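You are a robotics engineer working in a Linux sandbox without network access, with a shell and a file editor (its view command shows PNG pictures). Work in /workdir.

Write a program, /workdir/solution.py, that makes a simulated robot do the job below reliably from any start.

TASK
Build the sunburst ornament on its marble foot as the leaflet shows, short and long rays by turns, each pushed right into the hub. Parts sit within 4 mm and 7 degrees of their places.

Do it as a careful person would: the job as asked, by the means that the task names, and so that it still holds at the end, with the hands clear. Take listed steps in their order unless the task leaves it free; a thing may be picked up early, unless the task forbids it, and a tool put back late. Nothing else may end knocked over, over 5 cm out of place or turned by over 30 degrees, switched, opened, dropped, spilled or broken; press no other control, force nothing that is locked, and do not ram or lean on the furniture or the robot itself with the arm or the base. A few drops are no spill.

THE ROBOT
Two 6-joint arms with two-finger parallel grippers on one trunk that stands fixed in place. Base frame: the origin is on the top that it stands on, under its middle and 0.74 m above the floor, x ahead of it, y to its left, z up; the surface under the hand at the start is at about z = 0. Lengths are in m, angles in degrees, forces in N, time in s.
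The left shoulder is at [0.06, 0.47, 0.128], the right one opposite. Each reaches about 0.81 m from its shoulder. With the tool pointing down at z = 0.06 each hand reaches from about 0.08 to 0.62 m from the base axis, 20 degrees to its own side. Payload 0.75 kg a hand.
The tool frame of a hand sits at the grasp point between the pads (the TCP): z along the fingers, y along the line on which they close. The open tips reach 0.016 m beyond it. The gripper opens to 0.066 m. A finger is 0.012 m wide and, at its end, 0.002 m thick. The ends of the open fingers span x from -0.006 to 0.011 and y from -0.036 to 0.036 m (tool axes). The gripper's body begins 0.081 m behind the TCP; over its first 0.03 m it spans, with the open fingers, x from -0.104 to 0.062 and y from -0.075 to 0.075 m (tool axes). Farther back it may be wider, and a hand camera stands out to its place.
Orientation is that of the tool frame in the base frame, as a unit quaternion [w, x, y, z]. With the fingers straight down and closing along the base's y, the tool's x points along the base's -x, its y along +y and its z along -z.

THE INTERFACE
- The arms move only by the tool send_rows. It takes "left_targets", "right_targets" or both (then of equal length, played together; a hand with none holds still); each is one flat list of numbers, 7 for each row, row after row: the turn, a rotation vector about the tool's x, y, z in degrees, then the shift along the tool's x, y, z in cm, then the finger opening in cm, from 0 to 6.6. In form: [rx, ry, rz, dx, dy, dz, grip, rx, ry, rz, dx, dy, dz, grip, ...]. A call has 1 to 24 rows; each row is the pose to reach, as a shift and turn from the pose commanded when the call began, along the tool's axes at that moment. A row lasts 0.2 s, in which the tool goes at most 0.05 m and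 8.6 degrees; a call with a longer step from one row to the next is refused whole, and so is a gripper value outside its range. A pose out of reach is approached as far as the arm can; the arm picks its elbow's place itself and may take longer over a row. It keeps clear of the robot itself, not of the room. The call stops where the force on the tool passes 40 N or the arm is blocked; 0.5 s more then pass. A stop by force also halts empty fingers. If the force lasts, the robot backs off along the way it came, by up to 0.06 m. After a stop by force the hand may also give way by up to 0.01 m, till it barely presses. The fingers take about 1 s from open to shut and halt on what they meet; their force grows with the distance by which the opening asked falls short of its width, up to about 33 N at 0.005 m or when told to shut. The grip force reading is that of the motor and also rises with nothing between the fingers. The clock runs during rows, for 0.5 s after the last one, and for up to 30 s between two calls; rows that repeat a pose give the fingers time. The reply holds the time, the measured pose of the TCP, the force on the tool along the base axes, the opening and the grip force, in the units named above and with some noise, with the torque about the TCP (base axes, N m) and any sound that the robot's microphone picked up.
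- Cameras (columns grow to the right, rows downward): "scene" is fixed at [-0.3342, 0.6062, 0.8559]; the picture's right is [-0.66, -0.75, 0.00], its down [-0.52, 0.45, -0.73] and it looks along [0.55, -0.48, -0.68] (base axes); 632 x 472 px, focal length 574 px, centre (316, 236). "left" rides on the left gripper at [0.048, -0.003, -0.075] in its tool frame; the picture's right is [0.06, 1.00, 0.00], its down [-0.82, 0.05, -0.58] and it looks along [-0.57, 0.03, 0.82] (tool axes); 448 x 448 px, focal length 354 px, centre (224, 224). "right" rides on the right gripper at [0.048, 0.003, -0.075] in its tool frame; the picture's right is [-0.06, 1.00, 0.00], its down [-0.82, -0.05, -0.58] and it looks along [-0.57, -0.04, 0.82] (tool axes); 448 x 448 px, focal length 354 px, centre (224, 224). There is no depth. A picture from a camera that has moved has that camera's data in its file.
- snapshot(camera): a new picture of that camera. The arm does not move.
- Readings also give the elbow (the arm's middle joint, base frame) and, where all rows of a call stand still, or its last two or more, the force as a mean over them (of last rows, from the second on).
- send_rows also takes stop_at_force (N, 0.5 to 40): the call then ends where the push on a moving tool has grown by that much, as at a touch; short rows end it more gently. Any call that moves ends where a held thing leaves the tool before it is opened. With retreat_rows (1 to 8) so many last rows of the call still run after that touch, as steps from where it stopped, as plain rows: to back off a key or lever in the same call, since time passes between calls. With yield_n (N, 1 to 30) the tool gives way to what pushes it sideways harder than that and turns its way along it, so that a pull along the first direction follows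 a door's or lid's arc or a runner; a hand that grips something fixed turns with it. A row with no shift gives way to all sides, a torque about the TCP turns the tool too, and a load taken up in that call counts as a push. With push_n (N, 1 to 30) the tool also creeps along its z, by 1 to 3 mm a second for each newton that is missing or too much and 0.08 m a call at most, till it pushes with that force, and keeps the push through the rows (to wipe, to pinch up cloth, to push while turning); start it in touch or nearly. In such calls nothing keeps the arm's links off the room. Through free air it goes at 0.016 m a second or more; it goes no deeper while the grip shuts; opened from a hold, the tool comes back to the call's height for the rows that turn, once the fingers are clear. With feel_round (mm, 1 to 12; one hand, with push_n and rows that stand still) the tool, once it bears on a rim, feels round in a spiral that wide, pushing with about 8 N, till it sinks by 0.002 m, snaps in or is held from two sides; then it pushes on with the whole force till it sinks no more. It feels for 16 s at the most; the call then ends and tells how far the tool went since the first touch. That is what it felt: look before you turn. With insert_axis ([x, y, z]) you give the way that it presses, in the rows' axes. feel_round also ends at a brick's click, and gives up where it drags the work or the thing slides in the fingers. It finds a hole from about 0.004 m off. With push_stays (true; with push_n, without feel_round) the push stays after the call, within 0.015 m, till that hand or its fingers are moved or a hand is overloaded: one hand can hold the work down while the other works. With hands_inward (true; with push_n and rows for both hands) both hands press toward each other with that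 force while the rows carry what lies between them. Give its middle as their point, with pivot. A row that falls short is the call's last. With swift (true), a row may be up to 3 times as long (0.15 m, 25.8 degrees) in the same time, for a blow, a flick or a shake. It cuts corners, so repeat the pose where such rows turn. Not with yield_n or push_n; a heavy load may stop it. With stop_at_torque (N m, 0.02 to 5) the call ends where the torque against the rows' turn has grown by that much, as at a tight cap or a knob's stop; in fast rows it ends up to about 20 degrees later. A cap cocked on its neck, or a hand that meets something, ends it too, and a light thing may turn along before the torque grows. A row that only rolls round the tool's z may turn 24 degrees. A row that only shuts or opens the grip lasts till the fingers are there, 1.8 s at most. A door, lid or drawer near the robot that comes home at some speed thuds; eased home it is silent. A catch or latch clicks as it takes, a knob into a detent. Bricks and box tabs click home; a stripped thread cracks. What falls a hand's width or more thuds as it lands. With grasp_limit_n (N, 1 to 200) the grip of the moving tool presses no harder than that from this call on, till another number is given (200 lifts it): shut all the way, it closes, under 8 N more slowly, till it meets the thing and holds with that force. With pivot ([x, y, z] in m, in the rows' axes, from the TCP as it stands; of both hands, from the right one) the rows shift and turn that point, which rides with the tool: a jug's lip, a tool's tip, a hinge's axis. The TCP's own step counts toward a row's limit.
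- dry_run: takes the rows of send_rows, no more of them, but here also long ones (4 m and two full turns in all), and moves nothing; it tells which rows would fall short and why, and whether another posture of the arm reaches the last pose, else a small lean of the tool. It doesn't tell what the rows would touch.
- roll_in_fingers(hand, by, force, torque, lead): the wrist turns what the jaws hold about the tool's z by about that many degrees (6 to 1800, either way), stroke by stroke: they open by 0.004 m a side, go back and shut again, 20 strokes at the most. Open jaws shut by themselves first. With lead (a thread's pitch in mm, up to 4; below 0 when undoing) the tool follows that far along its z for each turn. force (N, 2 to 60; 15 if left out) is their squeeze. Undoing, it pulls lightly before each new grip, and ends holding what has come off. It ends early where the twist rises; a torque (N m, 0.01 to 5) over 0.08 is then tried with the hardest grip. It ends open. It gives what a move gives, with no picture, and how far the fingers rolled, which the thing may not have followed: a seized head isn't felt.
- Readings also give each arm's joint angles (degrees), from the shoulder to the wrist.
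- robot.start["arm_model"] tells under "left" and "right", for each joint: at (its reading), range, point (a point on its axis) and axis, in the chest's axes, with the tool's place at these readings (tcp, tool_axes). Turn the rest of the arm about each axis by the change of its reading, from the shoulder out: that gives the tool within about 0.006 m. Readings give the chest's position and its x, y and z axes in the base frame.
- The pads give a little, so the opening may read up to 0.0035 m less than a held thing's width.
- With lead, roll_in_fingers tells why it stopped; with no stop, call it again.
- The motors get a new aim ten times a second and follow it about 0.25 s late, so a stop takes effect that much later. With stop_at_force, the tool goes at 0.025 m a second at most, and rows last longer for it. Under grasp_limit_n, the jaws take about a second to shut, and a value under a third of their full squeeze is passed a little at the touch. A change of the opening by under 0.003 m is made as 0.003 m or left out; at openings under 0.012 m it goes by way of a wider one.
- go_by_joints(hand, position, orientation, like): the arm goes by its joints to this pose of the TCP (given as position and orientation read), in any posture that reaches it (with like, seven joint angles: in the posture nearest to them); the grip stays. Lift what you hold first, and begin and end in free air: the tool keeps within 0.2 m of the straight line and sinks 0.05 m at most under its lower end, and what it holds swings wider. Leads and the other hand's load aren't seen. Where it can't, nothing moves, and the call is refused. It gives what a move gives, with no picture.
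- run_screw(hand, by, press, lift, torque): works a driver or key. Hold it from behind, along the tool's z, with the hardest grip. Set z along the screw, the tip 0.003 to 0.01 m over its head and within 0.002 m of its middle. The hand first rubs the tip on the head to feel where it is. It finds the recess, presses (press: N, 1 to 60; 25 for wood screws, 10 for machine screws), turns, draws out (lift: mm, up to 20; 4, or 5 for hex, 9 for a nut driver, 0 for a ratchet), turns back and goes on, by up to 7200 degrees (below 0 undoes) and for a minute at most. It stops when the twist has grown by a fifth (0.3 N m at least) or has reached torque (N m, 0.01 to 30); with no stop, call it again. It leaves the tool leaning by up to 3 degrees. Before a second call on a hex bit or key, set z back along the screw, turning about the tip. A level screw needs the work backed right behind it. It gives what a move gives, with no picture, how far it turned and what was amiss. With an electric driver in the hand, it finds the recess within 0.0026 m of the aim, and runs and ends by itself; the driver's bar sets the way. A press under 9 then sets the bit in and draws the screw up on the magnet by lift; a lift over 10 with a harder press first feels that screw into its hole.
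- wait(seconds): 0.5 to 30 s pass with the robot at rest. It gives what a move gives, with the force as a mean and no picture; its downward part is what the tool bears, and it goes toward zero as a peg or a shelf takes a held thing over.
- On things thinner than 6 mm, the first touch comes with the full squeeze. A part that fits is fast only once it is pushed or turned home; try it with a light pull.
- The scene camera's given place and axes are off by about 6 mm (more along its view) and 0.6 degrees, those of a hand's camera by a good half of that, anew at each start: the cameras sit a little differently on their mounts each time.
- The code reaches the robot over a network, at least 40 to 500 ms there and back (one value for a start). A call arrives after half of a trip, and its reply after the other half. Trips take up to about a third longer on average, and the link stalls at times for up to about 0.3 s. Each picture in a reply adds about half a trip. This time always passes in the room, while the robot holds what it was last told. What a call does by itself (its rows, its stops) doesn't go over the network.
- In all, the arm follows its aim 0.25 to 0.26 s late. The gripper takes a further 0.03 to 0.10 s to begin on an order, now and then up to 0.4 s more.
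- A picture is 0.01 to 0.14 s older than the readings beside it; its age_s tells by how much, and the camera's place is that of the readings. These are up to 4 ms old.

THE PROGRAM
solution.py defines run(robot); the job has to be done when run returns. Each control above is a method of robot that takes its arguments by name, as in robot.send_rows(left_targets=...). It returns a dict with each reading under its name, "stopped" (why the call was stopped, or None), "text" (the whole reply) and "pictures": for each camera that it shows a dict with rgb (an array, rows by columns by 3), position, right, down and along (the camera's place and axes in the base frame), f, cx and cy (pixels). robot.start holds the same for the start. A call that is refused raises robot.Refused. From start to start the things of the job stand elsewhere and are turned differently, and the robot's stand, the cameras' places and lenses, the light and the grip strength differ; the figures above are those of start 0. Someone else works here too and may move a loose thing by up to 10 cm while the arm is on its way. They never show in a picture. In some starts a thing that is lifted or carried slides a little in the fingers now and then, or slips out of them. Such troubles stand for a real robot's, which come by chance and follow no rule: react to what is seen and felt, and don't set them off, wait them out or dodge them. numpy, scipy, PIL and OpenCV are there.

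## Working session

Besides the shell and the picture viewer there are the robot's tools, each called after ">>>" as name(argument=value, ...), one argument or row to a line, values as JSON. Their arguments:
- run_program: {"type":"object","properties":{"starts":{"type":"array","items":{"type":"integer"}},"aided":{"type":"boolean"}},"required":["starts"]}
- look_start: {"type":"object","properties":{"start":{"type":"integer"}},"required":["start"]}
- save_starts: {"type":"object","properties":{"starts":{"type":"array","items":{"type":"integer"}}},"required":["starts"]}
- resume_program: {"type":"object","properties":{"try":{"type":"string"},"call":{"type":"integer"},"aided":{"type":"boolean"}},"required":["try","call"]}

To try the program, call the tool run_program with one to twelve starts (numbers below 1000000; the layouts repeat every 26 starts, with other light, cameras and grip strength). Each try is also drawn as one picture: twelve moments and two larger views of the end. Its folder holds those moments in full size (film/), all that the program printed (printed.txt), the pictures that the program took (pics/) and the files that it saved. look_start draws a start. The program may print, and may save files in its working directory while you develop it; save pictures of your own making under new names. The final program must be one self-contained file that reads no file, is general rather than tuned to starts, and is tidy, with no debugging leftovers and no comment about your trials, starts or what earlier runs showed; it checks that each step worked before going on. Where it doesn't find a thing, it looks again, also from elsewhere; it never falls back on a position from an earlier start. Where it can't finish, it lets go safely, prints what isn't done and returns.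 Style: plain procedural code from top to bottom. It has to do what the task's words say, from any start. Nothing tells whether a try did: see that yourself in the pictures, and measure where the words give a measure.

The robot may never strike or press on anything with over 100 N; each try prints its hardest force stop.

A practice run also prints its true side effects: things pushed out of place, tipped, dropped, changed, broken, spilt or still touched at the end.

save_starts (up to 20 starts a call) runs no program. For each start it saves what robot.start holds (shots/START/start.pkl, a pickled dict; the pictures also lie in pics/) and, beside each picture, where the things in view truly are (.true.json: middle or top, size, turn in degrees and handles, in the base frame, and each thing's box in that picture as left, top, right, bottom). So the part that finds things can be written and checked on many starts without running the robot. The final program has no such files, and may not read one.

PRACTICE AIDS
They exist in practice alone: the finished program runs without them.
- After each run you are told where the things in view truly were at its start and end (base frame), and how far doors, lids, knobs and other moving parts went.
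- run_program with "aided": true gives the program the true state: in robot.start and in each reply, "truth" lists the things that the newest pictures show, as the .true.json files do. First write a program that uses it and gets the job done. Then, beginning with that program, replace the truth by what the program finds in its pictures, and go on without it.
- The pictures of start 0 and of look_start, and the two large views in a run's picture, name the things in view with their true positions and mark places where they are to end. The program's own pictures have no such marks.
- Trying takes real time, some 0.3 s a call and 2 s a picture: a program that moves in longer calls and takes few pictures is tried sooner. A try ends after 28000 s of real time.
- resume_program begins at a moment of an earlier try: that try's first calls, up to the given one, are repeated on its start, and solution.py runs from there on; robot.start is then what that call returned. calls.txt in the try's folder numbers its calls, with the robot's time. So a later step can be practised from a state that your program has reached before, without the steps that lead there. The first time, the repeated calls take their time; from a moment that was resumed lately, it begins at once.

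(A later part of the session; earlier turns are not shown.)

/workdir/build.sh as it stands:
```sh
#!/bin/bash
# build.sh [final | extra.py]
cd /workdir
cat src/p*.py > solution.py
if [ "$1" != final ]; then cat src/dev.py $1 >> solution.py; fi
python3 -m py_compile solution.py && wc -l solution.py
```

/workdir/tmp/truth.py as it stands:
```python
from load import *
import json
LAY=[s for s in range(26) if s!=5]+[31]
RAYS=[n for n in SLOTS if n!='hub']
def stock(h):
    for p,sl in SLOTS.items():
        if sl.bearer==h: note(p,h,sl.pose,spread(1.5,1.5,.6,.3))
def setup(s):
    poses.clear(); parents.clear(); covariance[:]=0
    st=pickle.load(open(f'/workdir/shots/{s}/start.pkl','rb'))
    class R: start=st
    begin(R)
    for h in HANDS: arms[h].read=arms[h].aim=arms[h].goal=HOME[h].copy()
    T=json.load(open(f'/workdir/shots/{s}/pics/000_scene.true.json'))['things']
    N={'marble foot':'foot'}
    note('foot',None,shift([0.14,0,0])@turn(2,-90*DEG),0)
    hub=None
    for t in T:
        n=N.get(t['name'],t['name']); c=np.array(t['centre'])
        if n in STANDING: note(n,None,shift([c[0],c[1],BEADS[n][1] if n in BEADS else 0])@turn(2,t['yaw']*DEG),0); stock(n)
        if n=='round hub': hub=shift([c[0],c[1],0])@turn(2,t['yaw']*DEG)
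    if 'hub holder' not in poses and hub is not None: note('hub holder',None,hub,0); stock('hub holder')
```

```bash
cd /workdir && cat src/p4_task.py
```

```text
# ---------------------------------------------------------------- looking over the bench

BENCH = np.array([[x, y, 0] for x in np.arange(-0.1, 0.51, 0.025) for y in np.arange(-0.55, 0.56, 0.025)])


def from_direction(way, weight):
    return lambda ways: weight * np.linalg.norm(ways - unit(np.array(way, float)), axis=1)


def look(robot, hands, focus):
    """Takes a picture with each of these hands, and tells which things any of them showed."""
    return take_in([snapshot(robot, hand) for hand in hands], [each for name in focus for each in bearers(name)])


def survey(robot):
    """Finds the things on the bench from above, and with that the errors of both arms."""
    for hand in HANDS:
        reset_aim(robot, hand)
        with suppress(Failed):
            follow(robot, hand, way_up(hand))
    views = [("left", (0.15, 0.22, 0), (0.1, 0.1, 1), 0.42), ("left", (0.14, 0.05, 0), (0.5, 0.5, 1), 0.4),
             ("left", (0.36, 0.3, 0.05), (-0.35, -0.35, 1), 0.55), ("left", (0.08, 0.18, 0), (0.7, 0, 1), 0.4),
             ("right", (0.15, -0.22, 0), (0.1, -0.1, 1), 0.42), ("right", (0.14, 0, 0), (0.5, -0.5, 1), 0.4),
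             ("right", (0.2, -0.1, 0), (-0.1, -0.7, 1), 0.35)]
    pictures = []
    for hand, target, way, far in views:
        with suppress(Failed):
            park(robot, OTHER[hand])
            move_to_view(robot, hand, np.array([target], float), far, from_direction(way, 6), THINGS)
            pictures.append(snapshot(robot, hand))
            take_in(pictures[-1:])
    calibrate(pictures)


def search(robot, name):
    """Looks for a thing from one place after another, first near where it was last."""
    last = where(name)[:3, 3] * [1, 1, 0] if name in poses else (0.4 * X + 0.3 * Y if name == "leaflet" else 0.15 * X)
    hope = np.exp(-np.linalg.norm(BENCH - last, axis=1) / 0.1)
    near = np.linalg.norm(BENCH[:, None] - BENCH, axis=2) < 0.08
    for _ in range(14):
        spots = near[(near @ hope).argmax()]
        points = BENCH[spots & (hope > 0.3 * hope[spots].max())]
        hope[spots] *= 0.3
        way, far = ((-0.35, -0.35, 1), 0.55) if name == "leaflet" else (Z + 0.3 * rng.normal(size=3), 0.32)
        for hand in sorted(HANDS, key=lambda each: 0.3 * bool(load_of(each)) - SIDE[each] * points[:, 1].mean()):
            with suppress(Failed):
                park(robot, OTHER[hand])
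                move_to_view(robot, hand, points, far, from_direction(way, 3))
                picture = snapshot(robot, hand)
                take_in([picture])
                hope[tints_at(picture, unexplained(picture, name), BENCH) != UNSEEN] *= 0.25
                break
        if not missing(name):
            return
    raise Failed(f"the {kind_of(name)} is nowhere to be seen")


def find(robot, name):
    """Searches for a thing, or for what bears it, if that is missing."""
    if name not in poses and name in SLOTS:
        name = SLOTS[name].bearer
    for each in reversed(bearers(name)):
        if missing(each):
            search(robot, each)


def lose(name):
    hand_over(name, None)
    lost.add(name)


def drop(name):
    lose(name)
    fallen.update({name} & BEADS.keys())


def confirm(robot, name):
    """Makes sure from nearby that a thing is where it is believed; else it, or what bears it, is lost."""
    root = bearers(name)[-1]
    for _ in range(3):
        if missing(name):
            break
        middle = middle_of(name)[None]
        for hand in sorted(HANDS, key=lambda each: bool(load_of(each)) - SIDE[each] * middle[0, 1]):
            with suppress(Failed):
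                move_to_view(robot, hand, middle, 0.22, from_direction(Z + 0.6 * rng.normal(size=3), 2), [name])
                break
        seen = look(robot, [hand], [name])
        if name in seen:
            return
    else:
        if parents[name] not in HANDS:
            lose(name if root in seen else root)
    raise Failed(f"the {kind_of(name)} is not where it was")


# ---------------------------------------------------------------- choosing grips

PASSING_COST = 3.5  # of passing a part to the other hand
AWKWARD = 9  # a grip that costs more is worth some trouble to avoid


def symmetries(kind, step=12):
    """The turns after which a part is as good as before."""
    spins = turn(2, np.arange(0, 360, 180 if kind == "hub" else step) * DEG)
    return np.concatenate([spins, spins @ turn(0, np.pi)]) if kind in BEADS else spins


def grips_from(rows, frames, width):
    """Tool poses for gripping something this wide, each in all the frames, and their costs.

    A row gives x and z of the pads in the frame, how far out on the fingers that is, roll, lean and cost.
    """
    x, z, out, roll, lean, costs = np.array(rows, float).T
    tools = (shift(np.outer(x, X) * MM + np.outer(z, Z) * MM) @ turn(0, roll * DEG) @ turn(1, lean * DEG + np.pi)
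             @ shift(-PAD_X * X - np.outer(out, Z) * MM))
    return SimpleNamespace(tools=(frames @ tools[:, None]).reshape(-1, 4, 4), costs=np.repeat(costs, len(frames)),
                           opening=min(width + 0.016, WIDE_OPEN), skew=0)


def grip_rows(kind):
    """The ways to hold a part; the deep grips hold best."""
    if kind in BEADS:
        return [(0, 0, out, roll, lean, cost + (lean / 80) ** 2 + abs(roll) / 10)
                for out, cost in ((4, 0), (9, 0.7), (12.5, 2.5)) for lean in range(-90, 91, 6) for roll in (-12, 0, 12)]
    if kind == "hub":
        spots = (0, 10), (0, 22), (0, 30), (-14, 26), (14, 26), (-25, 15), (25, 15)
        return [(x, z, 9, 0, lean, (lean / 110) ** 2 + (z - 10) / 12 + abs(x) / 14)
                for x, z in spots for lean in range(-90, 91, 5)]
    top = RAY_LENGTH[kind] / MM
    by_head = [(0, top - below, out, 0, lean, cost + min(((lean + 15) / 55) ** 2, 1.5))
               for below, out, cost in ((16, 2, 0), (14, 8, 0.8), (10, 8, 2), (15, 12.5, 2.5))
               for lean in range(-120, 121, 10)]
    return by_head + [(0, z, 6, 0, side * lean, 1.5) for z in ((37,) if top < 100 else (50, 68))
                      for lean in range(70 if z < 40 else 60, 121, 10) for side in (-1, 1)]


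def grips_on(kind):
    return grips_from(grip_rows(kind), symmetries(kind), width_of(kind))


def skewed(grips, skew):
    """The same grips turned about the part's z: the fingers open fully, and turn the part as they shut."""
    return SimpleNamespace(tools=turn(2, skew) @ grips.tools, costs=grips.costs + abs(skew) / (7 * DEG),
                           opening=WIDE_OPEN, skew=skew)


def backed_off(tools, distances):
    return slide(tools, -tools[..., :3, 2], distances)


def fitting_strokes(hand, name, seat, tools):
    """Strokes that fit a part held at these tool poses (part axes) and leave it, and their costs."""
    tools, axis = place_of(seat) @ tools, place_of(seat)[:3, 2]
    strokes = postures(hand, np.concatenate([slide(tools, axis, [seat.depth + 0.02, seat.depth / 2, -0.003]),
                                             backed_off(tools, [0.035])], 1))
    return strokes, stroke_costs(hand, strokes, obstacles(hand, [name], False), width_of(seat.kind) + 0.02)


def grips_for(hand, name, seat):
    """The grips on a part, with what it costs to fit it so or else to pass it on."""
    grips, count = grips_on(seat.kind), len(symmetries(seat.kind))
    fitting = fitting_strokes(hand, name, seat, grips.tools)[1].reshape(-1, count).min(1)
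    leaves_room = np.array(grip_rows(seat.kind))[:, 2] > 3
    passing = np.where(leaves_room, PASSING_COST + 3 * (fitting.min() < np.inf), np.inf)
    grips.costs += np.repeat(np.minimum(fitting, passing), count)
    return grips


def way_out(name):
    """The shift that frees a part from what bears it."""
    if parents[name] in (None, *HANDS):
        return 0.015 * Z * (parents[name] is None)
    return 0.028 * where(name)[:3, 2]


def plan_grip(hand, name, grips, way):
    """Strokes that take a part with each grip and then shift it this way, and their costs."""
    there = where(name) @ grips.tools
    strokes = postures(hand, np.concatenate([backed_off(there, [0.04, 0.018, 0]), slide(there, way, [1])], 1))
    bodies = obstacles(hand, [], parents[name] == OTHER[hand])
    costs = stroke_costs(hand, strokes, bodies, grips.opening, grips.costs, 2.5)
    return SimpleNamespace(hand=hand, name=name, grips=grips, strokes=strokes, costs=costs,
                           best=costs.min(initial=np.inf))


def best_plan(names, grips):
    """The easiest way to take one of these parts, given each hand's grips."""
    return min((plan_grip(hand, name, grips[hand], way_out(name)) for name in names for hand in HANDS),
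               key=lambda plan: plan.best)


# ---------------------------------------------------------------- taking parts

def gripping(hand):
    return arms[hand].grip == 0 and arms[hand].opening > 1.5 * MM


def check_grip(hand):
    if not gripping(hand):
        raise Failed(f"the {kind_of(load_of(hand))} has slipped out")


def let_go(robot, hand):
    """Opens the fingers as widely as there is room, so that they drag nothing along, and backs off."""
    stroke, bodies = postures(hand, backed_off(where(hand), [0, 0.02])), obstacles(hand)
    set_grip(robot, hand, max(arms[hand].opening + np.array([0.012, 0.018, 0.024, 0.03]), key=lambda opening: min(
        clearance(hand, stroke, bodies, opening).min(), 0.005) + 0.05 * opening))
    move_straight(robot, hand, -0.04 * where(hand)[:3, 2])


def approach(robot, hand, name, grips, way):
    """Brings the open fingers to one of the grips on a thing, watching it."""
    plan, confirmed = plan_grip(hand, name, grips, way), False
    for _ in range(4):
        nearness = np.nan_to_num(0.2 * travel(plan.strokes[:, 0], joints(hand)))
        k = go(robot, hand, plan.strokes, plan.costs + nearness, grips.opening)
        before = where(name)
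        seen = name in look(robot, [hand], [name]) or confirmed and not missing(name)
        if not seen:
            confirm(robot, name)
            confirmed = True
        plan, change = plan_grip(hand, name, grips, way), to_twist(inverse(before) @ where(name))
        if seen and np.isfinite(plan.costs[k]) and np.linalg.norm(change * np.repeat([0.04, 1], 3)) < 0.008:
            break
    else:
        raise Failed(f"the {kind_of(name)} can't be approached")
    for _ in range(2):
        tool = where(name) @ grips.tools[k]
        creep_up(robot, hand, tool, tool[:3, 2], PAD, 1.3 * MM)
        look(robot, [hand], [name])
        if missing(name) or np.linalg.norm((where(name) @ grips.tools[k] - tool)[:3, 3]) < 1.5 * MM:
            break


def close_on(robot, hand, name, grips, way):
    """Brings the open fingers round a part and shuts them."""
    approach(robot, hand, name, grips, way)
    set_grip(robot, hand, 0)
    if missing(name) or not gripping(hand) or arms[hand].opening > grips.opening - 0.013:
        set_grip(robot, hand, grips.opening)
        move_straight(robot, hand, -0.04 * where(hand)[:3, 2])
        confirm(robot, name)
        raise Failed(f"the fingers missed the {kind_of(name)}")


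def take_over(hand, name):
    hand_over(name, hand)
    doubt_more(name, spread(1.5, 1.5, 1, 0.3))
    unsettle(name)


def pick(robot, hand, name, grips):
    """Takes a part out of its holder or off the bench."""
    close_on(robot, hand, name, grips, way_out(name))
    way, bearer = way_out(name), parents[name]
    poses[name] = poses[name] @ turn(2, grips.skew)
    take_over(hand, name)
    if grips.skew:
        displace(bearer, poses[bearer] @ turn(2, 0.8 * grips.skew))
    elif bearer:
        unsettle(bearer, 0.3)
    move_straight(robot, hand, way + 0.005 * unit(way), 0.2)
    check_grip(hand)
    look(robot, [hand], [name])
    # A part that has slid down between the fingers may still be in its slot.
    for slot in berths(name):
        offset = offset_from(slot, name)[0]
        if np.linalg.norm(offset[:2]) < 0.01 and offset[2] < slot.depth + 0.008:
            move_straight(robot, hand, (slot.depth + 0.012 - offset[2]) * unit(way), 0.2)


def hold_out(robot, giver, name, grips):
    """Brings a held part to where the other hand can take it, and rules out grips that meet these fingers."""
    taker, tools = OTHER[giver], poses[name] @ grips.tools
    bodies = hand_bodies(np.eye(4), arms[giver].opening) + hand_bodies(shift(-0.02 * Z), arms[giver].opening + 0.014)
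    balls = np.vstack([hand_balls(grips.opening), hand_balls(arms[giver].opening)])
    grips.costs += gap_costs(gaps(carry(tools, balls[:, :3]), balls[:, 3], bodies) - 2 * MM)
    count = 60000
    choice = rng.choice(np.argsort(grips.costs)[:60], count)
    parts = shift(rng.uniform([0.18, -0.15, 0.12], [0.34, 0.15, 0.3], (count, 3)))
    parts[:, :3, :3] = Rotation.from_quat(rng.normal(size=(count, 4))).as_matrix()
    giving = postures(giver, backed_off(parts @ inverse(poses[name]), [0, 0.04]))
    taking = postures(taker, backed_off(parts @ inverse(poses[name]) @ tools[choice], [0.04, 0]))
    room = np.minimum(slack(giver, giving), slack(taker, taking)).min(1)
    costs = grips.costs[choice] + 0.4 * travel(giving[:, 0], joints(giver)) + 0.4 * travel(taking[:, 0], HOME[taker])
    costs = np.where(room > 10 * DEG, costs + 5 * parts[:, 2, 3], np.inf)
    costs[np.argsort(costs)[60:]] = np.inf
    around = {hand: obstacles(hand, [name], False) for hand in HANDS}
    for k in np.flatnonzero(np.isfinite(costs)):
        gap = min(clearance(giver, giving[k], around[giver], grips.opening, name).min(),
                  clearance(taker, taking[k], around[taker], grips.opening).min(),
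                  clearance(taker, taking[k], arm_bodies(giver, giving[k, 0])[:len(LINKS)], grips.opening).min())
        costs[k] += gap_costs(gap - 0.012)
    go(robot, giver, giving, costs)


def pass_on(robot, giver, name, seat):
    """Passes a part to the other hand in mid-air."""
    taker = OTHER[giver]
    grips = grips_for(taker, name, seat)
    hold_out(robot, giver, name, grips)
    check_grip(giver)
    unsettle(name, 0.3)
    look(robot, [giver], [name])
    close_on(robot, taker, name, grips, 0 * Z)
    take_over(taker, name)
    let_go(robot, giver)
    check_grip(taker)
    look(robot, [giver, taker], [name])


def put_down(robot, hand, name):
    """Lays a held part on a free spot of the bench."""
    count, balls = 20000, BALLS[kind_of(name)]
    parts = shift(rng.uniform([0.15, -0.35, 0], [0.4, 0.35, 0], (count, 3)))
    parts[:, :3, :3] = Rotation.from_quat(rng.normal(size=(count, 4))).as_matrix()
    parts[:, 2, 3] = 2 * MM - (carry(parts, balls[:, :3])[..., 2] - balls[:, 3]).min(1)
    tools, centres = parts @ inverse(poses[name]), carry(parts, balls[:, :3])
    strokes = postures(hand, np.concatenate([slide(tools, Z, [0.03, 0]), backed_off(tools, [0.04])], 1))
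    around = obstacles(hand, [], False)
    costs = 100 * centres[..., 2].mean(1) + 100 * (FAR - gaps(centres, balls[:, 3], around[1:]))
    costs += 8 * (1 - np.abs(parts[:, 2, 2])) * (name in BEADS)
    k = go(robot, hand, strokes, stroke_costs(hand, strokes, around, arms[hand].opening + 0.014, costs, 1))
< truncated lines 327-432 >
... if plan.grips.opening == WIDE_OPEN else close_on)(robot, hand, holder, plan.grips, 0 * Z)
    held = relative(holder, hand)[0]
    try:
        follow(robot, hand, postures(hand, shift(2 * MM * Z) @ stages_to(holder, plan.end, 20) @ inverse(held)), 0.2)
    finally:
        displace(holder, where(hand) @ held)
    for part in borne_by(holder):
        unsettle(part)
    let_go(robot, hand)
    confirm(robot, holder)


def astray(holder, pose):
    """How far such a pose is off and turned from where a holder stood; up to 1 each it is as good as back."""
    change = to_twist(inverse(origins[holder]) @ pose)
    return np.array([np.linalg.norm(change[3:5]) / 0.035, abs(change[2]) / (22 * DEG)])


def put_back(robot, holder):
    """Slides a holder back to where it stood, in several goes if need be."""
    def still_to_do(pose):
        off, turned = astray(holder, pose)
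        return off + 3 * turned ** 2

    for _ in range(6):
        if holder not in origins or missing(holder) or astray(holder, where(holder)).max() < 1:
            return
        home, now = to_twist(inverse(where(holder)) @ origins[holder]), still_to_do(where(holder))
        shares = rng.choice([1, min(0.11 / np.linalg.norm(home[3:]), 1)], (150, 1))
        offsets = (shares * home[3:] + rng.normal(size=(150, 3)) * np.linspace(0, 0.03, 150)[:, None]) * [1, 1, 0]
        slides = [each for offset in offsets for each in slides_of(holder, offset, home[2:3])]
        best, least = None, np.inf
        for handles, end in sorted(slides, key=lambda each: still_to_do(each[1])):
            left = still_to_do(end)
            plan = plan_drag(holder, handles, end) if left < min(now - 0.2, least / 3 - 0.3) else None
            if plan and 3 * left + plan.best < least:
                best, least = plan, 3 * left + plan.best
        if best is None:
            break
        drag(robot, best)
    raise Failed(f"the {holder} can't be put back")


# ---------------------------------------------------------------- fitting parts

def filled(seat):
    name = None if missing(seat.bearer) else occupant(seat)
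    return name is not None and offset_from(seat, name)[0][2] < 2.5 * MM


def carrying_strokes(hand, name, seat):
    """For each symmetry of a held part, the stroke that fits it, and its cost."""
    turns = symmetries(seat.kind, 6)
    return turns, *fitting_strokes(hand, name, seat, turns @ inverse(poses[name]))


def carrying_cost(name, seat):
    return carrying_strokes(parents[name], name, seat)[2].min()


def watch(robot, hand, name, seat, stroke, eyes):
    """Puts the free hand's camera where it sees the seat across the lines of sight from the eyes so far."""
    place = place_of(seat)
    points = carry(place, mouth_of(seat.kind) + np.outer(seat.depth + np.array([0.002, 0.012, 0.025]), Z))
    ways = unit(np.array(eyes) - points[0])
    keep_off = [body for q in stroke[1:] for body in arm_bodies(hand, q)]

    def liking(views):
        return 3 * ((views @ ways.T) ** 2).sum(1) + 4 * (views @ place[:3, 2] - 0.4) ** 2

    for far in (0.16, 0.26):
        with suppress(Failed):
            move_to_view(robot, OTHER[hand], points, far, liking, [name], keep_off)
            break
    eyes.append(where(OTHER[hand] + " camera")[:3, 3])


def line_up(robot, hand, name, seat, stroke, eyes):
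    """Brings the held part to just before its seat, as both cameras see it."""
    mouth, misses = mouth_of(seat.kind), 0
    for count in range(9):
        seen = look(robot, [hand, OTHER[hand]], [name, seat.bearer])
        check_grip(hand)
        if missing(seat.bearer):
            break
        offset, tilt, doubt = offset_from(seat, name)
        aside = np.linalg.norm(offset[:2])
        if not {name, seat.bearer} <= seen or doubt > (0.5 + 0.15 * misses) * MM * seat.play:
            misses += 1
            if misses > 3:
                break
            watch(robot, hand, name, seat, stroke, eyes)
        elif aside < (0.8 + 0.1 * count) * MM and offset[2] < seat.depth + 5 * MM and tilt < 2 * DEG * seat.play:
            return
        else:
            tool = place_of(seat) @ shift((seat.depth + 3 * MM) * Z) @ inverse(poses[name])
            creep_up(robot, hand, tool, -place_of(seat)[:3, 2], carry(poses[name], mouth[None])[0], 0.65 * MM)
    if seat.bearer not in seen:
        confirm(robot, seat.bearer)
    if name not in seen:
        put_down(robot, hand, name)
    raise Failed(f"the {seat.kind} can't be lined up")


def advance(robot, hand, name, seat, stop, stir=0.0):
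    """Slides the held part along its seat's axis to this height, stirs there, and tells how far it stays short."""
    start = stop if stir else offset_from(seat, name)[0][2]
    offsets = np.outer(np.linspace(start, stop, 2 + int(abs(start - stop) / 0.004))[1:], Z)
    if stir:
        shares = np.linspace(0, 1, 21)
        offsets = offsets + stir * np.sin(np.pi * shares[:, None]) * turn(2, 5 * np.pi * shares)[:, :3, 0]
    follow(robot, hand, postures(hand, place_of(seat) @ shift(offsets) @ inverse(poses[name])))
    return offset_from(seat, name)[0][2] - stop


def hub_askew():
    return to_twist(poses["hub"])[2] if parents.get("hub") == "foot" else 0


def square_hub(robot, hand, name):
    """Turns the hub square with the foot, within its play on the post, by a ray that sticks out of its side."""
    for _ in range(3):
        if abs(hub_askew()) < 1.2 * DEG:
            return
        back = where("foot") @ turn(2, -np.clip(hub_askew(), -3 * DEG, 3 * DEG)) @ inverse(where("foot"))
        follow(robot, hand, postures(hand, back @ tool_at(hand, arms[hand].goal + arms[hand].error))[None], 0.2)
        unsettle("hub")
        look(robot, [OTHER[hand]], [name, "hub"])


def push_home(robot, hand, name, seat):
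    """Slides an engaged part on in short stages, so that a jam meets little force, and lets it go."""
    for count in range(3):
        height = offset_from(seat, name)[0][2]
        for stop in np.linspace(height, -(2 + count) * MM, 2 + int(max(height, 0) / 0.011))[1:]:
            if advance(robot, hand, name, seat, stop) > 4.5 * MM or count:
                if advance(robot, hand, name, seat, stop, 1.5 * MM) > 4.5 * MM:
                    break
        unsettle(name, 0.3)
        unsettle(seat.bearer, 0.7 if seat.bearer == "hub" else 0.1)
        look(robot, [OTHER[hand]], [name, seat.bearer])
        if offset_from(seat, name)[0][2] < 1.5 * MM:
            break
    if abs(seat.socket) > 1:
        square_hub(robot, hand, name)
    hand_over(name, seat.bearer)
    unsettle(name, 1.5)
    unsettle(seat.bearer, 1.0 if seat.bearer == "hub" else 0.2)
    let_go(robot, hand)
    if name not in look(robot, [hand, OTHER[hand]], [name]):
        confirm(robot, name)


def engage(robot, hand, name, seat):
    """Carries a held part to a seat and a little way into it."""
    turns, strokes, costs = carrying_strokes(hand, name, seat)
    k = go(robot, hand, strokes, costs + np.nan_to_num(0.3 * travel(strokes[:, 0], joints(hand))))
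    check_grip(hand)
    reframe(name, inverse(turns[k]))
    unsettle(name, 0.3)
    eyes = [where(hand + " camera")[:3, 3]]
    for _ in range(3):
        watch(robot, hand, name, seat, strokes[k], eyes)
        line_up(robot, hand, name, seat, strokes[k], eyes)
        entry = seat.depth - 6 * MM
        if advance(robot, hand, name, seat, entry) < 2.5 * MM or advance(robot, hand, name, seat, entry, 2.2 * MM) < 2.8 * MM:
            look(robot, [OTHER[hand]], [name, seat.bearer])
            if engaged(seat, name):
                return
        advance(robot, hand, name, seat, seat.depth + 10 * MM)
        unsettle(name, 0.6)
        unsettle(seat.bearer, 0.5)
    raise Failed(f"the {seat.kind} doesn't go in")


def push_again(robot, name, seat):
    """Takes hold of a part that is in its seat, and pushes it home."""
    grips = grips_on(seat.kind)
    way = -(offset_from(seat, name)[0][2] + 3 * MM) * place_of(seat)[:3, 2]
    plan = min((plan_grip(hand, name, grips, way) for hand in HANDS if not load_of(hand)), key=lambda each: each.best)
    close_on(robot, plan.hand, name, grips, way)
    take_over(plan.hand, name)
    watch(robot, plan.hand, name, seat, np.tile(joints(plan.hand), (2, 1)), [where(plan.hand + " camera")[:3, 3]])
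    look(robot, [plan.hand, OTHER[plan.hand]], [name, seat.bearer])
    push_home(robot, plan.hand, name, seat)


# ---------------------------------------------------------------- the job

def fetch(robot, names, seat):
    """Picks up the one of these parts that is easiest to take and fit, and makes room for that if need be."""
    grips = {hand: grips_for(hand, names[0], seat) for hand in HANDS}
    plan = best_plan(names, grips)
    if plan.best > AWKWARD and parents[names[0]] == "hub holder":
        for skew in np.radians([16, -16, 24, -24, 32, -32, 40, -40]):
            other = best_plan(names, {hand: skewed(grips[hand], skew) for hand in HANDS})
            plan = other if other.best < plan.best else plan
    elif plan.best > AWKWARD:
        room = plan_room(names, grips, min(plan.best + 2, 2 * AWKWARD))
        if room:
            drag(robot, room)
        elif plan.best > AWKWARD + 3 and seat.kind in BEADS:
            rake(robot, seat.kind)
        plan = best_plan(names, grips)
    if np.isinf(plan.best):
        for name in names:
            confirm(robot, name)
        raise Failed(f"no {seat.kind} is in reach")
    pick(robot, plan.hand, plan.name, plan.grips)
    return plan.name


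def bring(robot, names, seat):
    """Gets one of these parts into the mouth of a seat, and tells which."""
    name = next((each for each in names if parents[each] in HANDS), None) or fetch(robot, names, seat)
    for _ in range(2):
        if carrying_cost(name, seat) > AWKWARD:
            attempt(robot, pass_on, parents[name], name, seat)
        if parents[name] not in HANDS:
            raise Failed(f"the {seat.kind} is no longer in hand")
    engage(robot, parents[name], name, seat)
    return name


def stow(robot, name):
    """Returns a held part to a free slot of its holder, or else lays it on the bench."""
    slots = [slot for slot in berths(name) if slot.bearer in BLOCKS and carrying_cost(name, slot) < 2 * AWKWARD]
    if slots:
        slot = min(slots, key=lambda each: carrying_cost(name, each))
        attempt(robot, engage, parents[name], name, slot)
        if parents[name] in HANDS and engaged(slot, name):
            push_home(robot, parents[name], name, slot)
    if parents[name] in HANDS:
        put_down(robot, parents[name], name)


def rake(robot, bead):
    """Draws a bead that lies behind the arms' reach forward, with the tip of a long ray in its bore."""
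    middle = middle_of(bead)
    forward = turn(2, 15 * DEG * np.sign(middle[1]))
    mouth = shift(middle + BEADS[bead][1] * Z) @ forward @ turn(1, 22 * DEG)
    bore = SimpleNamespace(kind="long ray", bearer=bead, depth=13 * MM, play=2,
                           pose=inverse(where(bead)) @ mouth @ shift(-13 * MM * Z))
    rays = [name for name in borne_by("ray holder") if kind_of(name) == bore.kind]
    if not rays or middle[0] > 0.06 or abs(where(bead)[2, 2]) < 0.95:
        return
    ray = bring(robot, rays, bore)
    advance(robot, parents[ray], ray, bore, 0)
    move_straight(robot, parents[ray], 0.07 * forward[:3, 0], 0.12)
    move_straight(robot, parents[ray], 0.04 * mouth[:3, 2], 0.2)
    poses[bead] = shift(0.065 * forward[:3, 0]) @ poses[bead]
    drop(bead)
    stow(robot, ray)
    find(robot, bead)


def fill(robot, seat):
    """Gets a part of the right kind into a seat."""
    if any(name and kind_of(name) != seat.kind for name in map(load_of, HANDS)):
        empty_hands(robot)
    find(robot, seat.bearer)
    names = [name for name in THINGS if kind_of(name) == seat.kind and parents.get(name) != seat.bearer]
    for name in names:
        with suppress(Failed):
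            find(robot, name)
    if occupant(seat):
        return filled(seat) or push_again(robot, occupant(seat), seat)
    names = [name for name in names if not missing(name) and parents[name] != seat.bearer]
    if not names:
        raise Failed(f"no {seat.kind} is to be found")
    name = bring(robot, names, seat)
    push_home(robot, parents[name], name, seat)


def recover(robot):
    """After a mishap: notes what has left the fingers, and lets go of what is borne by something else."""
    for hand in HANDS:
        name = load_of(hand)
        if name and (not gripping(hand) or any(engaged(seat, name) for seat in berths(name))):
            drop(name)
        if arms[hand].grip == 0 and not load_of(hand):
            with suppress(Failed):
                let_go(robot, hand)


def attempt(robot, step, *arguments):
    """Does a step, and tidies up if it fails."""
    try:
        step(robot, *arguments)
    except Failed as trouble:
        print(trouble)
        recover(robot)


def empty_hands(robot):
    for hand in HANDS:
        if load_of(hand):
            attempt(robot, stow, load_of(hand))


def build(robot):
    """Fills the seats in the leaflet's order."""
    for seat in SEATS:
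        for arm in arms.values():
            arm.dead_ends = []
        if seat.kind in RAY_LENGTH:
            attempt(robot, put_back, "hub holder" if seat.kind == "short ray" else "ray holder")
        for _ in range(3):
            for _ in range(2):
                if not filled(seat):
                    attempt(robot, fill, seat)
            empty_hands(robot)
        if not filled(seat) and seat.bearer == "foot":
            return


def inspect(robot):
    """Looks at every fitted part once more."""
    for name in found_things():
        if "foot" in bearers(name)[1:]:
            unsettle(name, 0.7)
    unchecked = {name for name in found_things() if "foot" in bearers(name)}
    for hand in HANDS:
        park(robot, OTHER[hand])
        front = where("foot")[:3, 1] * np.sign(where("foot")[0, 1]) + 0.3 * Z + 0.4 * SIDE[hand] * Y
        move_to_view(robot, hand, carry(where("foot"), 0.13 * Z[None]), 0.27, from_direction(front, 4), THINGS)
        unchecked -= look(robot, [hand], unchecked)
    for name in unchecked:
        confirm(robot, name)
    if abs(hub_askew()) > 2.5 * DEG and filled(SEATS[-2]):
        push_again(robot, occupant(SEATS[-2]), SEATS[-2])


def run(robot):
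    begin(robot)
    survey(robot)
    for name in STANDING:
        attempt(robot, find, name)
    for _ in range(2):
        build(robot)
        if not missing("foot"):
            attempt(robot, inspect)
        if all(filled(seat) for seat in SEATS):
            break
    empty_hands(robot)
    for holder in BLOCKS:
        attempt(robot, put_back, holder)
    for hand in HANDS:
        attempt(robot, park, hand)
    undone = [seat.kind + f" in socket {seat.socket}" * (seat.bearer == "hub") for seat in SEATS if not filled(seat)]
    print("Not fitted: " + ", ".join(undone) if undone else "The ornament is built.")
```

```bash
cd /workdir && sed -n 325,435p src/p4_task.py
```

```text
    costs += 8 * (1 - np.abs(parts[:, 2, 2])) * (name in BEADS)
    k = go(robot, hand, strokes, stroke_costs(hand, strokes, around, arms[hand].opening + 0.014, costs, 1))
    follow(robot, hand, strokes[k, 1:2], 0.3)
    drop(name)
    let_go(robot, hand)
    find(robot, name)


# ---------------------------------------------------------------- making room


def displace(holder, pose):
    """Notes that a holder has slid over the bench to about this pose."""
    origins.setdefault(holder, poses[holder])
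    flat = shift(pose[:3, 3] * [1, 1, 0]) @ turn(2, np.arctan2(pose[1, 0], pose[0, 0]))
    note(holder, None, flat, spread(0.02, 7, 6, 0.05))


def angle_between(first, second):
    return np.arctan2(np.cross(first, second)[2], first @ second)


def keyed_slides(offset, yaws):
    """Grips and moves (own axes) that slide the hub holder: held by the hub or its pin, it takes any yaw."""
    if parents["hub"] == "hub holder":
        grips = grips_from(grip_rows("hub"), poses["hub"] @ symmetries("hub"), width_of("hub"))
    else:
        rows = [(0, 33, 12, 0, lean, (lean / 60) ** 2) for lean in range(-60, 61, 10)]
        grips = grips_from(rows, turn(2, np.arange(4) * np.pi / 2), 8 * MM)
    return [(grips, shift(offset) @ turn(2, yaw)) for yaw in yaws]


def free_slides(offset):
    """The same for the ray holder: it swivels about a long ray like a trailer, or arcs before two fingertips."""
    far, slides = np.linalg.norm(offset), []
    rows = [(0, z, 3, 0, lean, (z - 36) / 25) for z in (36, 48, 60) for lean in range(-100, 101, 10) if abs(lean) > 40]
    for slot in (slot for slot in SLOTS.values() if slot.kind == "long ray" and occupant(slot)):
        hitch = slot.pose[:3, 3] * [1, 1, 0]
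        bearing, fading = angle_between(hitch, offset), far * np.linalg.norm(hitch) / (0.08 ** 2 + hitch @ hitch)
        yaw = bearing - 2 * np.arctan(np.tan(bearing / 2) * np.exp(-fading))
        if far < 0.14 or abs(bearing) < np.pi / 2:
            grips = grips_from(rows, slot.pose @ symmetries(slot.kind), width_of(slot.kind))
            slides.append((grips, shift(offset + hitch) @ turn(2, yaw) @ shift(-hitch)))
    rows = [(0, 0, 17, 0, lean, ((abs(lean) - 35) / 30) ** 2 - 2) for lean in range(-80, 81, 5)]
    for side in turn(2, np.arange(4) * np.pi / 2):
        yaw = 2 * angle_between(-side[:3, 0], offset)
        if abs(yaw) < min(far / 0.3, 0.4):
            out = np.abs(side[:3, 0]) @ BLOCKS["ray holder"][1] + 8 * MM
            grips = grips_from(rows, side @ shift([out, 0, 0.012]) @ turn(2, np.array([0, np.pi])), WIDE_OPEN)
            slides.append((grips, shift(offset) @ turn(2, yaw)))
    return slides


def slides_of(holder, offset, yaws):
    """The grips that slide a holder by about this offset (own axes) past everything, each with its end pose."""
    slides = keyed_slides(offset, yaws) if holder == "hub holder" else free_slides(offset)
    return [(grips, where(holder) @ move) for grips, move in slides
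            if abs(to_twist(move)[2]) < 0.7 and way_is_clear(holder, where(holder) @ move)]


def stages_to(holder, end, count):
    change = to_twist(inverse(where(holder)) @ end)
    return where(holder) @ from_twist(np.outer(np.linspace(0, 1, count + 1)[1:], change))


def way_is_clear(holder, end):
    balls, bodies = BALLS[holder], obstacles("left", [holder, *borne_by(holder)], False)
    room = gaps(carry(stages_to(holder, end, 8), balls[:, :3]), balls[:, 3], bodies[1:])
    return room.min() > 0 and room[-1] > 5 * MM


def plan_drag(holder, grips, end):
    """The easiest way to slide a holder to this pose with one of these grips."""
    plans, tools = [], stages_to(holder, end, 3) @ grips.tools[:, None]
    for hand in HANDS:
        strokes = postures(hand, np.concatenate([tools, backed_off(tools[:, -1], [0.04])], 1))
        costs = stroke_costs(hand, strokes, obstacles(hand, [holder, *borne_by(holder)], False), grips.opening)
        plans.append(plan_grip(hand, holder, SimpleNamespace(**vars(grips) | {"costs": grips.costs + costs}), 0 * Z))
    plan = min(plans, key=lambda each: each.best)
    plan.end = end
    return plan


def plan_room(names, grips, least):
    """The drag that best frees all these parts, if it and the hardest grip after it cost less than the least."""
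    best = None
    for holder in BLOCKS:
        if missing(holder) or np.linalg.norm(middle_of(holder) - middle_of(names[0])) > 0.3:
            continue
        start = poses[holder]
        for far, way in product(np.arange(0.04, 0.3, 0.04), turn(2, np.arange(0, 360, 20) * DEG)[:, :3, 1]):
            for handles, end in slides_of(holder, far * way, np.radians([0, -20, 20])):
                effort = 2 + far / 0.08 + abs(angle_between(start[:3, 0], end[:3, 0])) / 0.3
                effort += abs(way[0]) * far / 0.06 * (holder == "ray holder")
                poses[holder], after = end, 0
                for name in names:
                    after = max(after, best_plan([name], grips).best if effort + after < least - 2 else np.inf)
                poses[holder] = start
                plan = plan_drag(holder, handles, end) if effort + after < least else None
                if plan and effort + after + plan.best / 2 < least:
                    best, least = plan, effort + after + plan.best / 2
    return best


def drag(robot, plan):
    """Slides a holder over the bench as planned, and looks where it has got to."""
    hand, holder = plan.hand, plan.name
    (approach if plan.grips.opening == WIDE_OPEN else close_on)(robot, hand, holder, plan.grips, 0 * Z)
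    held = relative(holder, hand)[0]
    try:
        follow(robot, hand, postures(hand, shift(2 * MM * Z) @ stages_to(holder, plan.end, 20) @ inverse(held)), 0.2)
```

```bash
cd /workdir && ./build.sh && cd tmp && (time python3 feas.py 22 8) 2>&1 | cut -c1-200 | tail -50
```

```text
2400 solution.py
22 l5.1 <RAKE>l6.0(45s) r3.7 r3.1 <r [199.  -5.] 10 r1.3 29@0>r2.7(33s) r1.4 l3.2 <r [-160.   35.] -5 r1.3 66@0><r [-38. -30.] -10 r1.3 29@-1>r1.6(9s) r7.9/5 r1.7 97s
8 l5.2 l4.5 r5.4 r2.8 <r [195.   9.] 20 r1.3 29@0>r2.7(38s) r1.4 l3.9 <r [-137.   -6.] -12 r1.3 29@1><r [-59.  -3.] -8 r1.3 29@-1>r1.6 r7.3 r1.8 57s

real	2m34.832s
user	4m36.844s
sys	0m3.634s
```

>>> run_program(
  starts=[74,60,71,77,54,72],
)

```text
start 74: the program ran to its end; ended at 1258 s after 559 calls; force stops 0; side effects: none; picture: runs/031_start74/film.png
truly, at the start (base frame, m): large bead middle [-0.004, 0.27, 0.016], turned 171.0 degrees; small bead middle [-0.034, 0.083, 0.011], turned 124.0 degrees; round hub middle [0.184, 0.187, 0.064], turned -64.0 degrees; short ray middle [0.029, -0.163, 0.049], turned -110.0 degrees; long ray middle [0.068, -0.202, 0.066], turned -110.0 degrees; short ray middle [0.014, -0.204, 0.049], turned -110.0 degrees; long ray middle [0.053, -0.241, 0.066], turned -110.0 degrees; short ray middle [-0.001, -0.245, 0.049], turned -110.0 degrees; long ray middle [0.042, -0.285, 0.066], turned -110.0 degrees; short ray middle [-0.016, -0.287, 0.049], turned -110.0 degrees; leaflet middle [0.433, 0.208, 0.133], turned -86.0 degrees; ray holder middle [0.031, -0.233, 0.014], turned -110.0 degrees; hub holder middle [0.184, 0.187, 0.019], turned -64.0 degrees
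truly, at the end (base frame, m): large bead middle [0.14, -0.001, 0.048], turned -146.0 degrees; small bead middle [0.14, 0.0, 0.075], turned -59.0 degrees; round hub middle [0.14, 0.001, 0.126], turned 90.0 degrees; short ray middle [0.139, -0.024, 0.18], turned -147.0 degrees; long ray middle [0.139, 0.061, 0.174], turned 172.0 degrees; short ray middle [0.139, 0.028, 0.179], turned -166.0 degrees; long ray middle [0.142, 0.004, 0.203], turned -108.0 degrees; short ray middle [0.14, -0.057, 0.143], turned -44.0 degrees; long ray middle [0.141, -0.058, 0.176], turned 180.0 degrees; short ray middle [0.14, 0.059, 0.141], turned 166.0 degrees; leaflet middle [0.433, 0.208, 0.133], turned -86.0 degrees; hub holder middle [0.185, 0.186, 0.019], turned -64.0 degrees; ray holder middle [0.036, -0.241, 0.014], turned -106.0 degrees
the left arm finds no way there
The ornament is built.

start 60: the program ran to its end; ended at 1076 s after 488 calls; force stops 0; side effects: none; picture: runs/031_start60/film.png
truly, at the start (base frame, m): large bead middle [0.011, 0.296, 0.016], turned -28.0 degrees; small bead middle [0.029, 0.169, 0.011], turned 43.0 degrees; round hub middle [0.185, 0.269, 0.064], turned -75.0 degrees; short ray middle [0.042, -0.136, 0.049], turned -125.0 degrees; long ray middle [0.07, -0.185, 0.066], turned -125.0 degrees; short ray middle [0.017, -0.173, 0.049], turned -125.0 degrees; long ray middle [0.045, -0.219, 0.066], turned -125.0 degrees; short ray middle [-0.008, -0.209, 0.049], turned -125.0 degrees; long ray middle [0.023, -0.258, 0.066], turned -125.0 degrees; short ray middle [-0.033, -0.245, 0.049], turned -125.0 degrees; leaflet middle [0.411, 0.2, 0.133], turned -89.0 degrees; marble foot middle [0.14, 0.0, 0.053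], turned -90.0 degrees; hub holder middle [0.185, 0.269, 0.019], turned -75.0 degrees; ray holder middle [0.025, -0.206, 0.014], turned -125.0 degrees
truly, at the end (base frame, m): large bead middle [0.14, -0.001, 0.048], turned 42.0 degrees; small bead middle [0.14, -0.001, 0.075], turned 81.0 degrees; round hub middle [0.14, 0.001, 0.126], turned 90.0 degrees; short ray middle [0.14, -0.024, 0.18], turned -157.0 degrees; long ray middle [0.139, 0.061, 0.174], turned 178.0 degrees; short ray middle [0.139, 0.027, 0.179], turned 172.0 degrees; long ray middle [0.138, 0.003, 0.203], turned -144.0 degrees; short ray middle [0.141, 0.059, 0.141], turned -5.0 degrees; long ray middle [0.142, -0.058, 0.176], turned 172.0 degrees; short ray middle [0.14, -0.057, 0.143], turned 4.0 degrees; leaflet middle [0.411, 0.2, 0.133], turned -89.0 degrees; hub holder middle [0.185, 0.269, 0.019], turned -75.0 degrees
The ornament is built.

start 71: the program ran to its end; ended at 16257 s after 7522 calls; force stops 0; side effects: none; picture: runs/031_start71/film.png
truly, at the start (base frame, m): large bead middle [0.022, 0.291, 0.016], turned 86.0 degrees; small bead middle [0.167, 0.308, 0.011], turned -123.0 degrees; round hub middle [0.14, 0.153, 0.064], turned -50.0 degrees; short ray middle [-0.016, -0.114, 0.049], turned -95.0 degrees; long ray middle [0.032, -0.142, 0.066], turned -95.0 degrees; short ray middle [-0.02, -0.157, 0.049], turned -95.0 degrees; long ray middle [0.028, -0.183, 0.066], turned -95.0 degrees; short ray middle [-0.023, -0.201, 0.049], turned -95.0 degrees; long ray middle [0.029, -0.228, 0.066], turned -95.0 degrees; short ray middle [-0.027, -0.245, 0.049], turned -95.0 degrees; leaflet middle [0.379, 0.211, 0.133], turned -80.0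 degrees; marble foot middle [0.14, 0.0, 0.053], turned -90.0 degrees; hub holder middle [0.14, 0.153, 0.019], turned -50.0 degrees; ray holder middle [0.004, -0.182, 0.014], turned -95.0 degrees
truly, at the end (base frame, m): large bead middle [0.113, 0.0, 0.048], turned 155.0 degrees; small bead middle [0.113, 0.0, 0.075], turned -55.0 degrees; round hub middle [0.113, 0.0, 0.126], turned -84.0 degrees; short ray middle [0.255, -0.005, 0.056], turned -108.0 degrees; long ray middle [0.281, 0.018, 0.005], turned -15.0 degrees; short ray middle [0.297, 0.089, 0.005], turned 13.0 degrees; long ray middle [-0.044, 0.145, 0.005], turned 162.0 degrees; short ray middle [0.306, 0.089, 0.005], turned -168.0 degrees; long ray middle [0.346, -0.182, 0.005], turned 56.0 degrees; short ray middle [0.115, -0.027, 0.179], turned -133.0 degrees; leaflet middle [0.385, 0.213, 0.133], turned -78.0 degrees; hub holder middle [0.132, 0.167, 0.019], turned -58.0 degrees
ft hand): the held thing left the tool; the commanded pose is now the measured one
the left arm doesn't reach that far
the short ray can't be lined up
the left arm finds no way there
the left arm finds no way there
the left arm finds no way there
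the left arm doesn't reach that far
the left arm finds no way there
the left arm finds no way there
the left arm finds no way there
the short ray can't be lined up
the left arm finds no way there
the left arm finds no way there
the left arm finds no way there
the short ray can't be lined up
the short ray can't be lined up
no short ray is in reach
no short ray is in reach
the short ray has slipped out
the short ray can't be lined up
no long ray is to be found
no long ray is to be found
no long ray is to be found
no long ray is to be found
no long ray is to be found
no long ray is to be found
no long ray is to be found
no long ray is to be found
no long ray is to be found
no long ray is to be found
no long ray is to be found
no long ray is to be found
no long ray is to be found
no long ray is to be found
no long ray is to be found
no long ray is to be found
no long ray is to be found
no long ray is to be found
the short ray can't be lined up
the right arm finds no way there
the right arm finds no way there
the right arm finds no way there
the short ray can't be lined up
the short ray can't be lined up
the short ray can't be lined up
the short ray can't be lined up
the short ray is not where it was
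no short ray is in reach
no short ray is in reach
no short ray is in reach
the short ray is not where it was
no short ray is in reach
no short ray is in reach
no short ray is in reach
no short ray is in reach
no short ray is in reach
no short ray is in reach
no short ray is in reach
no long ray is to be found
no long ray is to be found
no long ray is to be found
no long ray is to be found
no long ray is to be found
no long ray is to be found
no long ray is to be found
no long ray is to be found
no long ray is to be found
the long ray is not where it was
the long ray is not where it was
the long ray is not where it was
the ray holder can't be put back
the long ray is not where it was
the left arm finds no way there
the long ray is not where it was
the long ray is not where it was
the long ray is not where it was
the long ray is not where it was
the ray holder can't be put back
Not fitted: short ray in socket -1, short ray in socket 3, short ray in socket -3, long ray in socket 2, long ray in socket -2, long ray in socket 0

start 77: the program ran to its end; ended at 1173 s after 524 calls; force stops 0; side effects: none; picture: runs/031_start77/film.png
truly, at the start (base frame, m): large bead middle [0.266, -0.088, 0.016], turned -8.0 degrees; small bead middle [-0.031, 0.162, 0.011], turned 53.0 degrees; round hub middle [0.066, 0.237, 0.064], turned -113.0 degrees; short ray middle [0.021, -0.133, 0.049], turned -87.0 degrees; long ray middle [0.073, -0.155, 0.066], turned -87.0 degrees; short ray middle [0.023, -0.177, 0.049], turned -87.0 degrees; long ray middle [0.074, -0.196, 0.066], turned -87.0 degrees; short ray middle [0.025, -0.221, 0.049], turned -87.0 degrees; long ray middle [0.08, -0.241, 0.066], turned -87.0 degrees; short ray middle [0.027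, -0.265, 0.049], turned -87.0 degrees; leaflet middle [0.391, 0.247, 0.133], turned -84.0 degrees; ray holder middle [0.05, -0.198, 0.014], turned -87.0 degrees
truly, at the end (base frame, m): large bead middle [0.141, 0.0, 0.048], turned -106.0 degrees; small bead middle [0.141, 0.0, 0.075], turned 99.0 degrees; round hub middle [0.14, 0.001, 0.126], turned -90.0 degrees; short ray middle [0.14, 0.028, 0.179], turned -113.0 degrees; long ray middle [0.139, 0.061, 0.174], turned -163.0 degrees; short ray middle [0.139, 0.059, 0.141], turned 139.0 degrees; long ray middle [0.139, -0.058, 0.176], turned 170.0 degrees; short ray middle [0.139, -0.056, 0.144], turned 20.0 degrees; long ray middle [0.14, 0.004, 0.203], turned -128.0 degrees; short ray middle [0.14, -0.024, 0.18], turned -99.0 degrees; leaflet middle [0.391, 0.247, 0.133], turned -84.0 degrees; hub holder middle [0.065, 0.236, 0.019], turned -113.0 degrees; ray holder middle [0.059, -0.197, 0.014], turned -96.0 degrees
the right arm finds no way there
The ornament is built.

start 54: the program ran to its end; ended at 981 s after 475 calls; force stops 0; side effects: none; picture: runs/031_start54/film.png
truly, at the start (base frame, m): large bead middle [0.294, 0.095, 0.016], turned -23.0 degrees; small bead middle [0.176, 0.337, 0.011], turned -27.0 degrees; round hub middle [0.075, 0.283, 0.064], turned -75.0 degrees; short ray middle [0.057, -0.098, 0.049], turned -87.0 degrees; long ray middle [0.109, -0.12, 0.066], turned -87.0 degrees; short ray middle [0.059, -0.142, 0.049], turned -87.0 degrees; long ray middle [0.11, -0.161, 0.066], turned -87.0 degrees; short ray middle [0.061, -0.186, 0.049], turned -87.0 degrees; long ray middle [0.116, -0.206, 0.066], turned -87.0 degrees; short ray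 middle [0.063, -0.23, 0.049], turned -87.0 degrees; marble foot middle [0.14, 0.1, 0.053], turned -90.0 degrees; ray holder middle [0.086, -0.163, 0.014], turned -87.0 degrees; hub holder middle [0.075, 0.283, 0.019], turned -75.0 degrees; leaflet middle [0.36, 0.493, 0.133], turned -79.0 degrees
truly, at the end (base frame, m): large bead middle [0.14, 0.1, 0.048], turned -72.0 degrees; small bead middle [0.139, 0.1, 0.075], turned 9.0 degrees; round hub middle [0.14, 0.1, 0.126], turned 90.0 degrees; short ray middle [0.141, 0.126, 0.179], turned -123.0 degrees; long ray middle [0.14, 0.16, 0.175], turned 140.0 degrees; short ray middle [0.14, 0.158, 0.141], turned 167.0 degrees; long ray middle [0.14, 0.102, 0.203], turned -127.0 degrees; short ray middle [0.141, 0.043, 0.143], turned 0.0 degrees; long ray middle [0.143, 0.041, 0.176], turned -67.0 degrees; short ray middle [0.14, 0.075, 0.18], turned -73.0 degrees; leaflet middle [0.36, 0.493, 0.133], turned -79.0 degrees; hub holder middle [0.074, 0.282, 0.019], turned -64.0 degrees; ray holder middle [0.103, -0.166, 0.014], turned -92.0 degrees
The ornament is built.

start 72: the program ran to its end; ended at 869 s after 429 calls; force stops 0; side effects: none; picture: runs/031_start72/film.png
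truly, at the start (base frame, m): large bead middle [0.196, 0.128, 0.016], turned 177.0 degrees; small bead middle [0.259, 0.072, 0.011], turned 31.0 degrees; round hub middle [0.186, 0.23, 0.064], turned -94.0 degrees; short ray middle [0.088, -0.118, 0.049], turned -107.0 degrees; long ray middle [0.129, -0.156, 0.066], turned -107.0 degrees; short ray middle [0.075, -0.16, 0.049], turned -107.0 degrees; long ray middle [0.116, -0.196, 0.066], turned -107.0 degrees; short ray middle [0.062, -0.202, 0.049], turned -107.0 degrees; long ray middle [0.107, -0.24, 0.066], turned -107.0 degrees; short ray middle [0.049, -0.244, 0.049], turned -107.0 degrees; marble foot middle [0.14, 0.0, 0.053], turned -90.0 degrees; leaflet middle [0.452, 0.235, 0.133], turned -74.0 degrees; hub holder middle [0.186, 0.23, 0.019], turned -94.0 degrees; ray holder middle [0.093, -0.189, 0.014], turned -107.0 degrees
truly, at the end (base frame, m): large bead middle [0.14, 0.0, 0.048], turned -152.0 degrees; small bead middle [0.139, -0.001, 0.075], turned 31.0 degrees; round hub middle [0.14, 0.0, 0.126], turned -90.0 degrees; short ray middle [0.14, 0.027, 0.179], turned 167.0 degrees; long ray middle [0.139, 0.06, 0.174], turned -148.0 degrees; short ray middle [0.14, 0.058, 0.141], turned -178.0 degrees; long ray middle [0.141, -0.058, 0.176], turned -142.0 degrees; short ray middle [0.14, -0.057, 0.143], turned 166.0 degrees; long ray middle [0.142, 0.002, 0.203], turned -162.0 degrees; short ray middle [0.14, -0.025, 0.18], turned -106.0 degrees; leaflet middle [0.452, 0.235, 0.133], turned -74.0 degrees; hub holder middle [0.199, 0.207, 0.019], turned -93.0 degrees; ray holder middle [0.102, -0.186, 0.014], turned -105.0 degrees
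The ornament is built.
```

```bash
cd /workdir && cat tmp/lg.sh && wc -l runs/031_start71/printed.txt && W=220 tmp/lg.sh 031_start71 0 900 "TROUBLE|DRAG|dragged \[|BACK|PUTDOWN|PASS|RAKE|STOW|AGAIN|SEARCH|REPLY" | head -50
```

```text
#!/bin/bash
# lg.sh run from to [pattern]: compact log
awk -v a=$2 -v b=$3 '{n=substr($1,2)+0} n>=a && n<=b' /workdir/runs/$1/dev.txt | grep -v "stops so far: ., the hardest at .. N'\]$" | grep -E "${4:-.}" | sed -E 's/ t[0-9]+ r[0-9]+\]/]/; s/ off \[.*\] w/ w/; s/\(entry [0-9]+\) //; s/(leaflet|hubH|rH|largebead|smallbead):[0-9.\/]+ ?//g' | tr -s ' ' | cut -c1-${W:-190}
83 runs/031_start71/printed.txt
[167] DRAG ray holder right [239.06 -21.17 0.07] turn 0 cost 1.5 open 29 at [ 0.11 27.09 60.9 ]
[191] dragged [220.98 -17.71 0.09] turn 4.3
[205] TROUBLE Failed('the short ray is not where it was') lost {'short ray 0'}
[205] SEARCH short ray 0
[226] TROUBLE Failed('the short ray is not where it was') lost {'short ray 2'}
[226] SEARCH short ray 2
[255] TROUBLE Failed("the right arm doesn't reach that far") lost {'ray holder'}
[255] SEARCH ray holder
[312] PASS short ray 2 right
[373] TROUBLE Failed('the hub is not where it was') lost {'ray holder', 'hub'}
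[373] STOW short ray 2
[373] PUTDOWN short ray 2 left
[379] SEARCH short ray 2
[384] SEARCH hub
[387] SEARCH ray holder
[459] REPLY stopped in row 5 (left hand): the held thing left the tool; the commanded pose is now the measured one ['stopped in row 5 (left hand): the held thing left the tool; the commanded pose is now the measured one'
[460] TROUBLE Failed('the left arm stopped: stopped in row 5 (left hand): the held thing left the tool; the commanded pose is now the measured one') lost {'ray holder'}
[462] SEARCH ray holder
[516] SEARCH short ray 2
[571] TROUBLE Failed("the left arm doesn't reach that far") lost {'ray holder', 'short ray 0'}
[571] STOW short ray 2
[571] PUTDOWN short ray 2 left
[578] SEARCH short ray 2
[586] SEARCH ray holder
[703] TROUBLE Failed("the short ray can't be lined up") lost {'ray holder'}
[703] SEARCH ray holder
[756] PASS short ray 0 left
[756] TROUBLE Failed('the left arm finds no way there') lost {'ray holder'}
[756] PASS short ray 0 left
[756] TROUBLE Failed('the left arm finds no way there') lost {'ray holder'}
[756] TROUBLE Failed('the left arm finds no way there') lost {'ray holder'}
[756] STOW short ray 0
[756] PUTDOWN short ray 0 left
[761] SEARCH short ray 0
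[765] SEARCH ray holder
[859] TROUBLE Failed("the left arm doesn't reach that far") lost {'ray holder'}
[859] SEARCH ray holder
```

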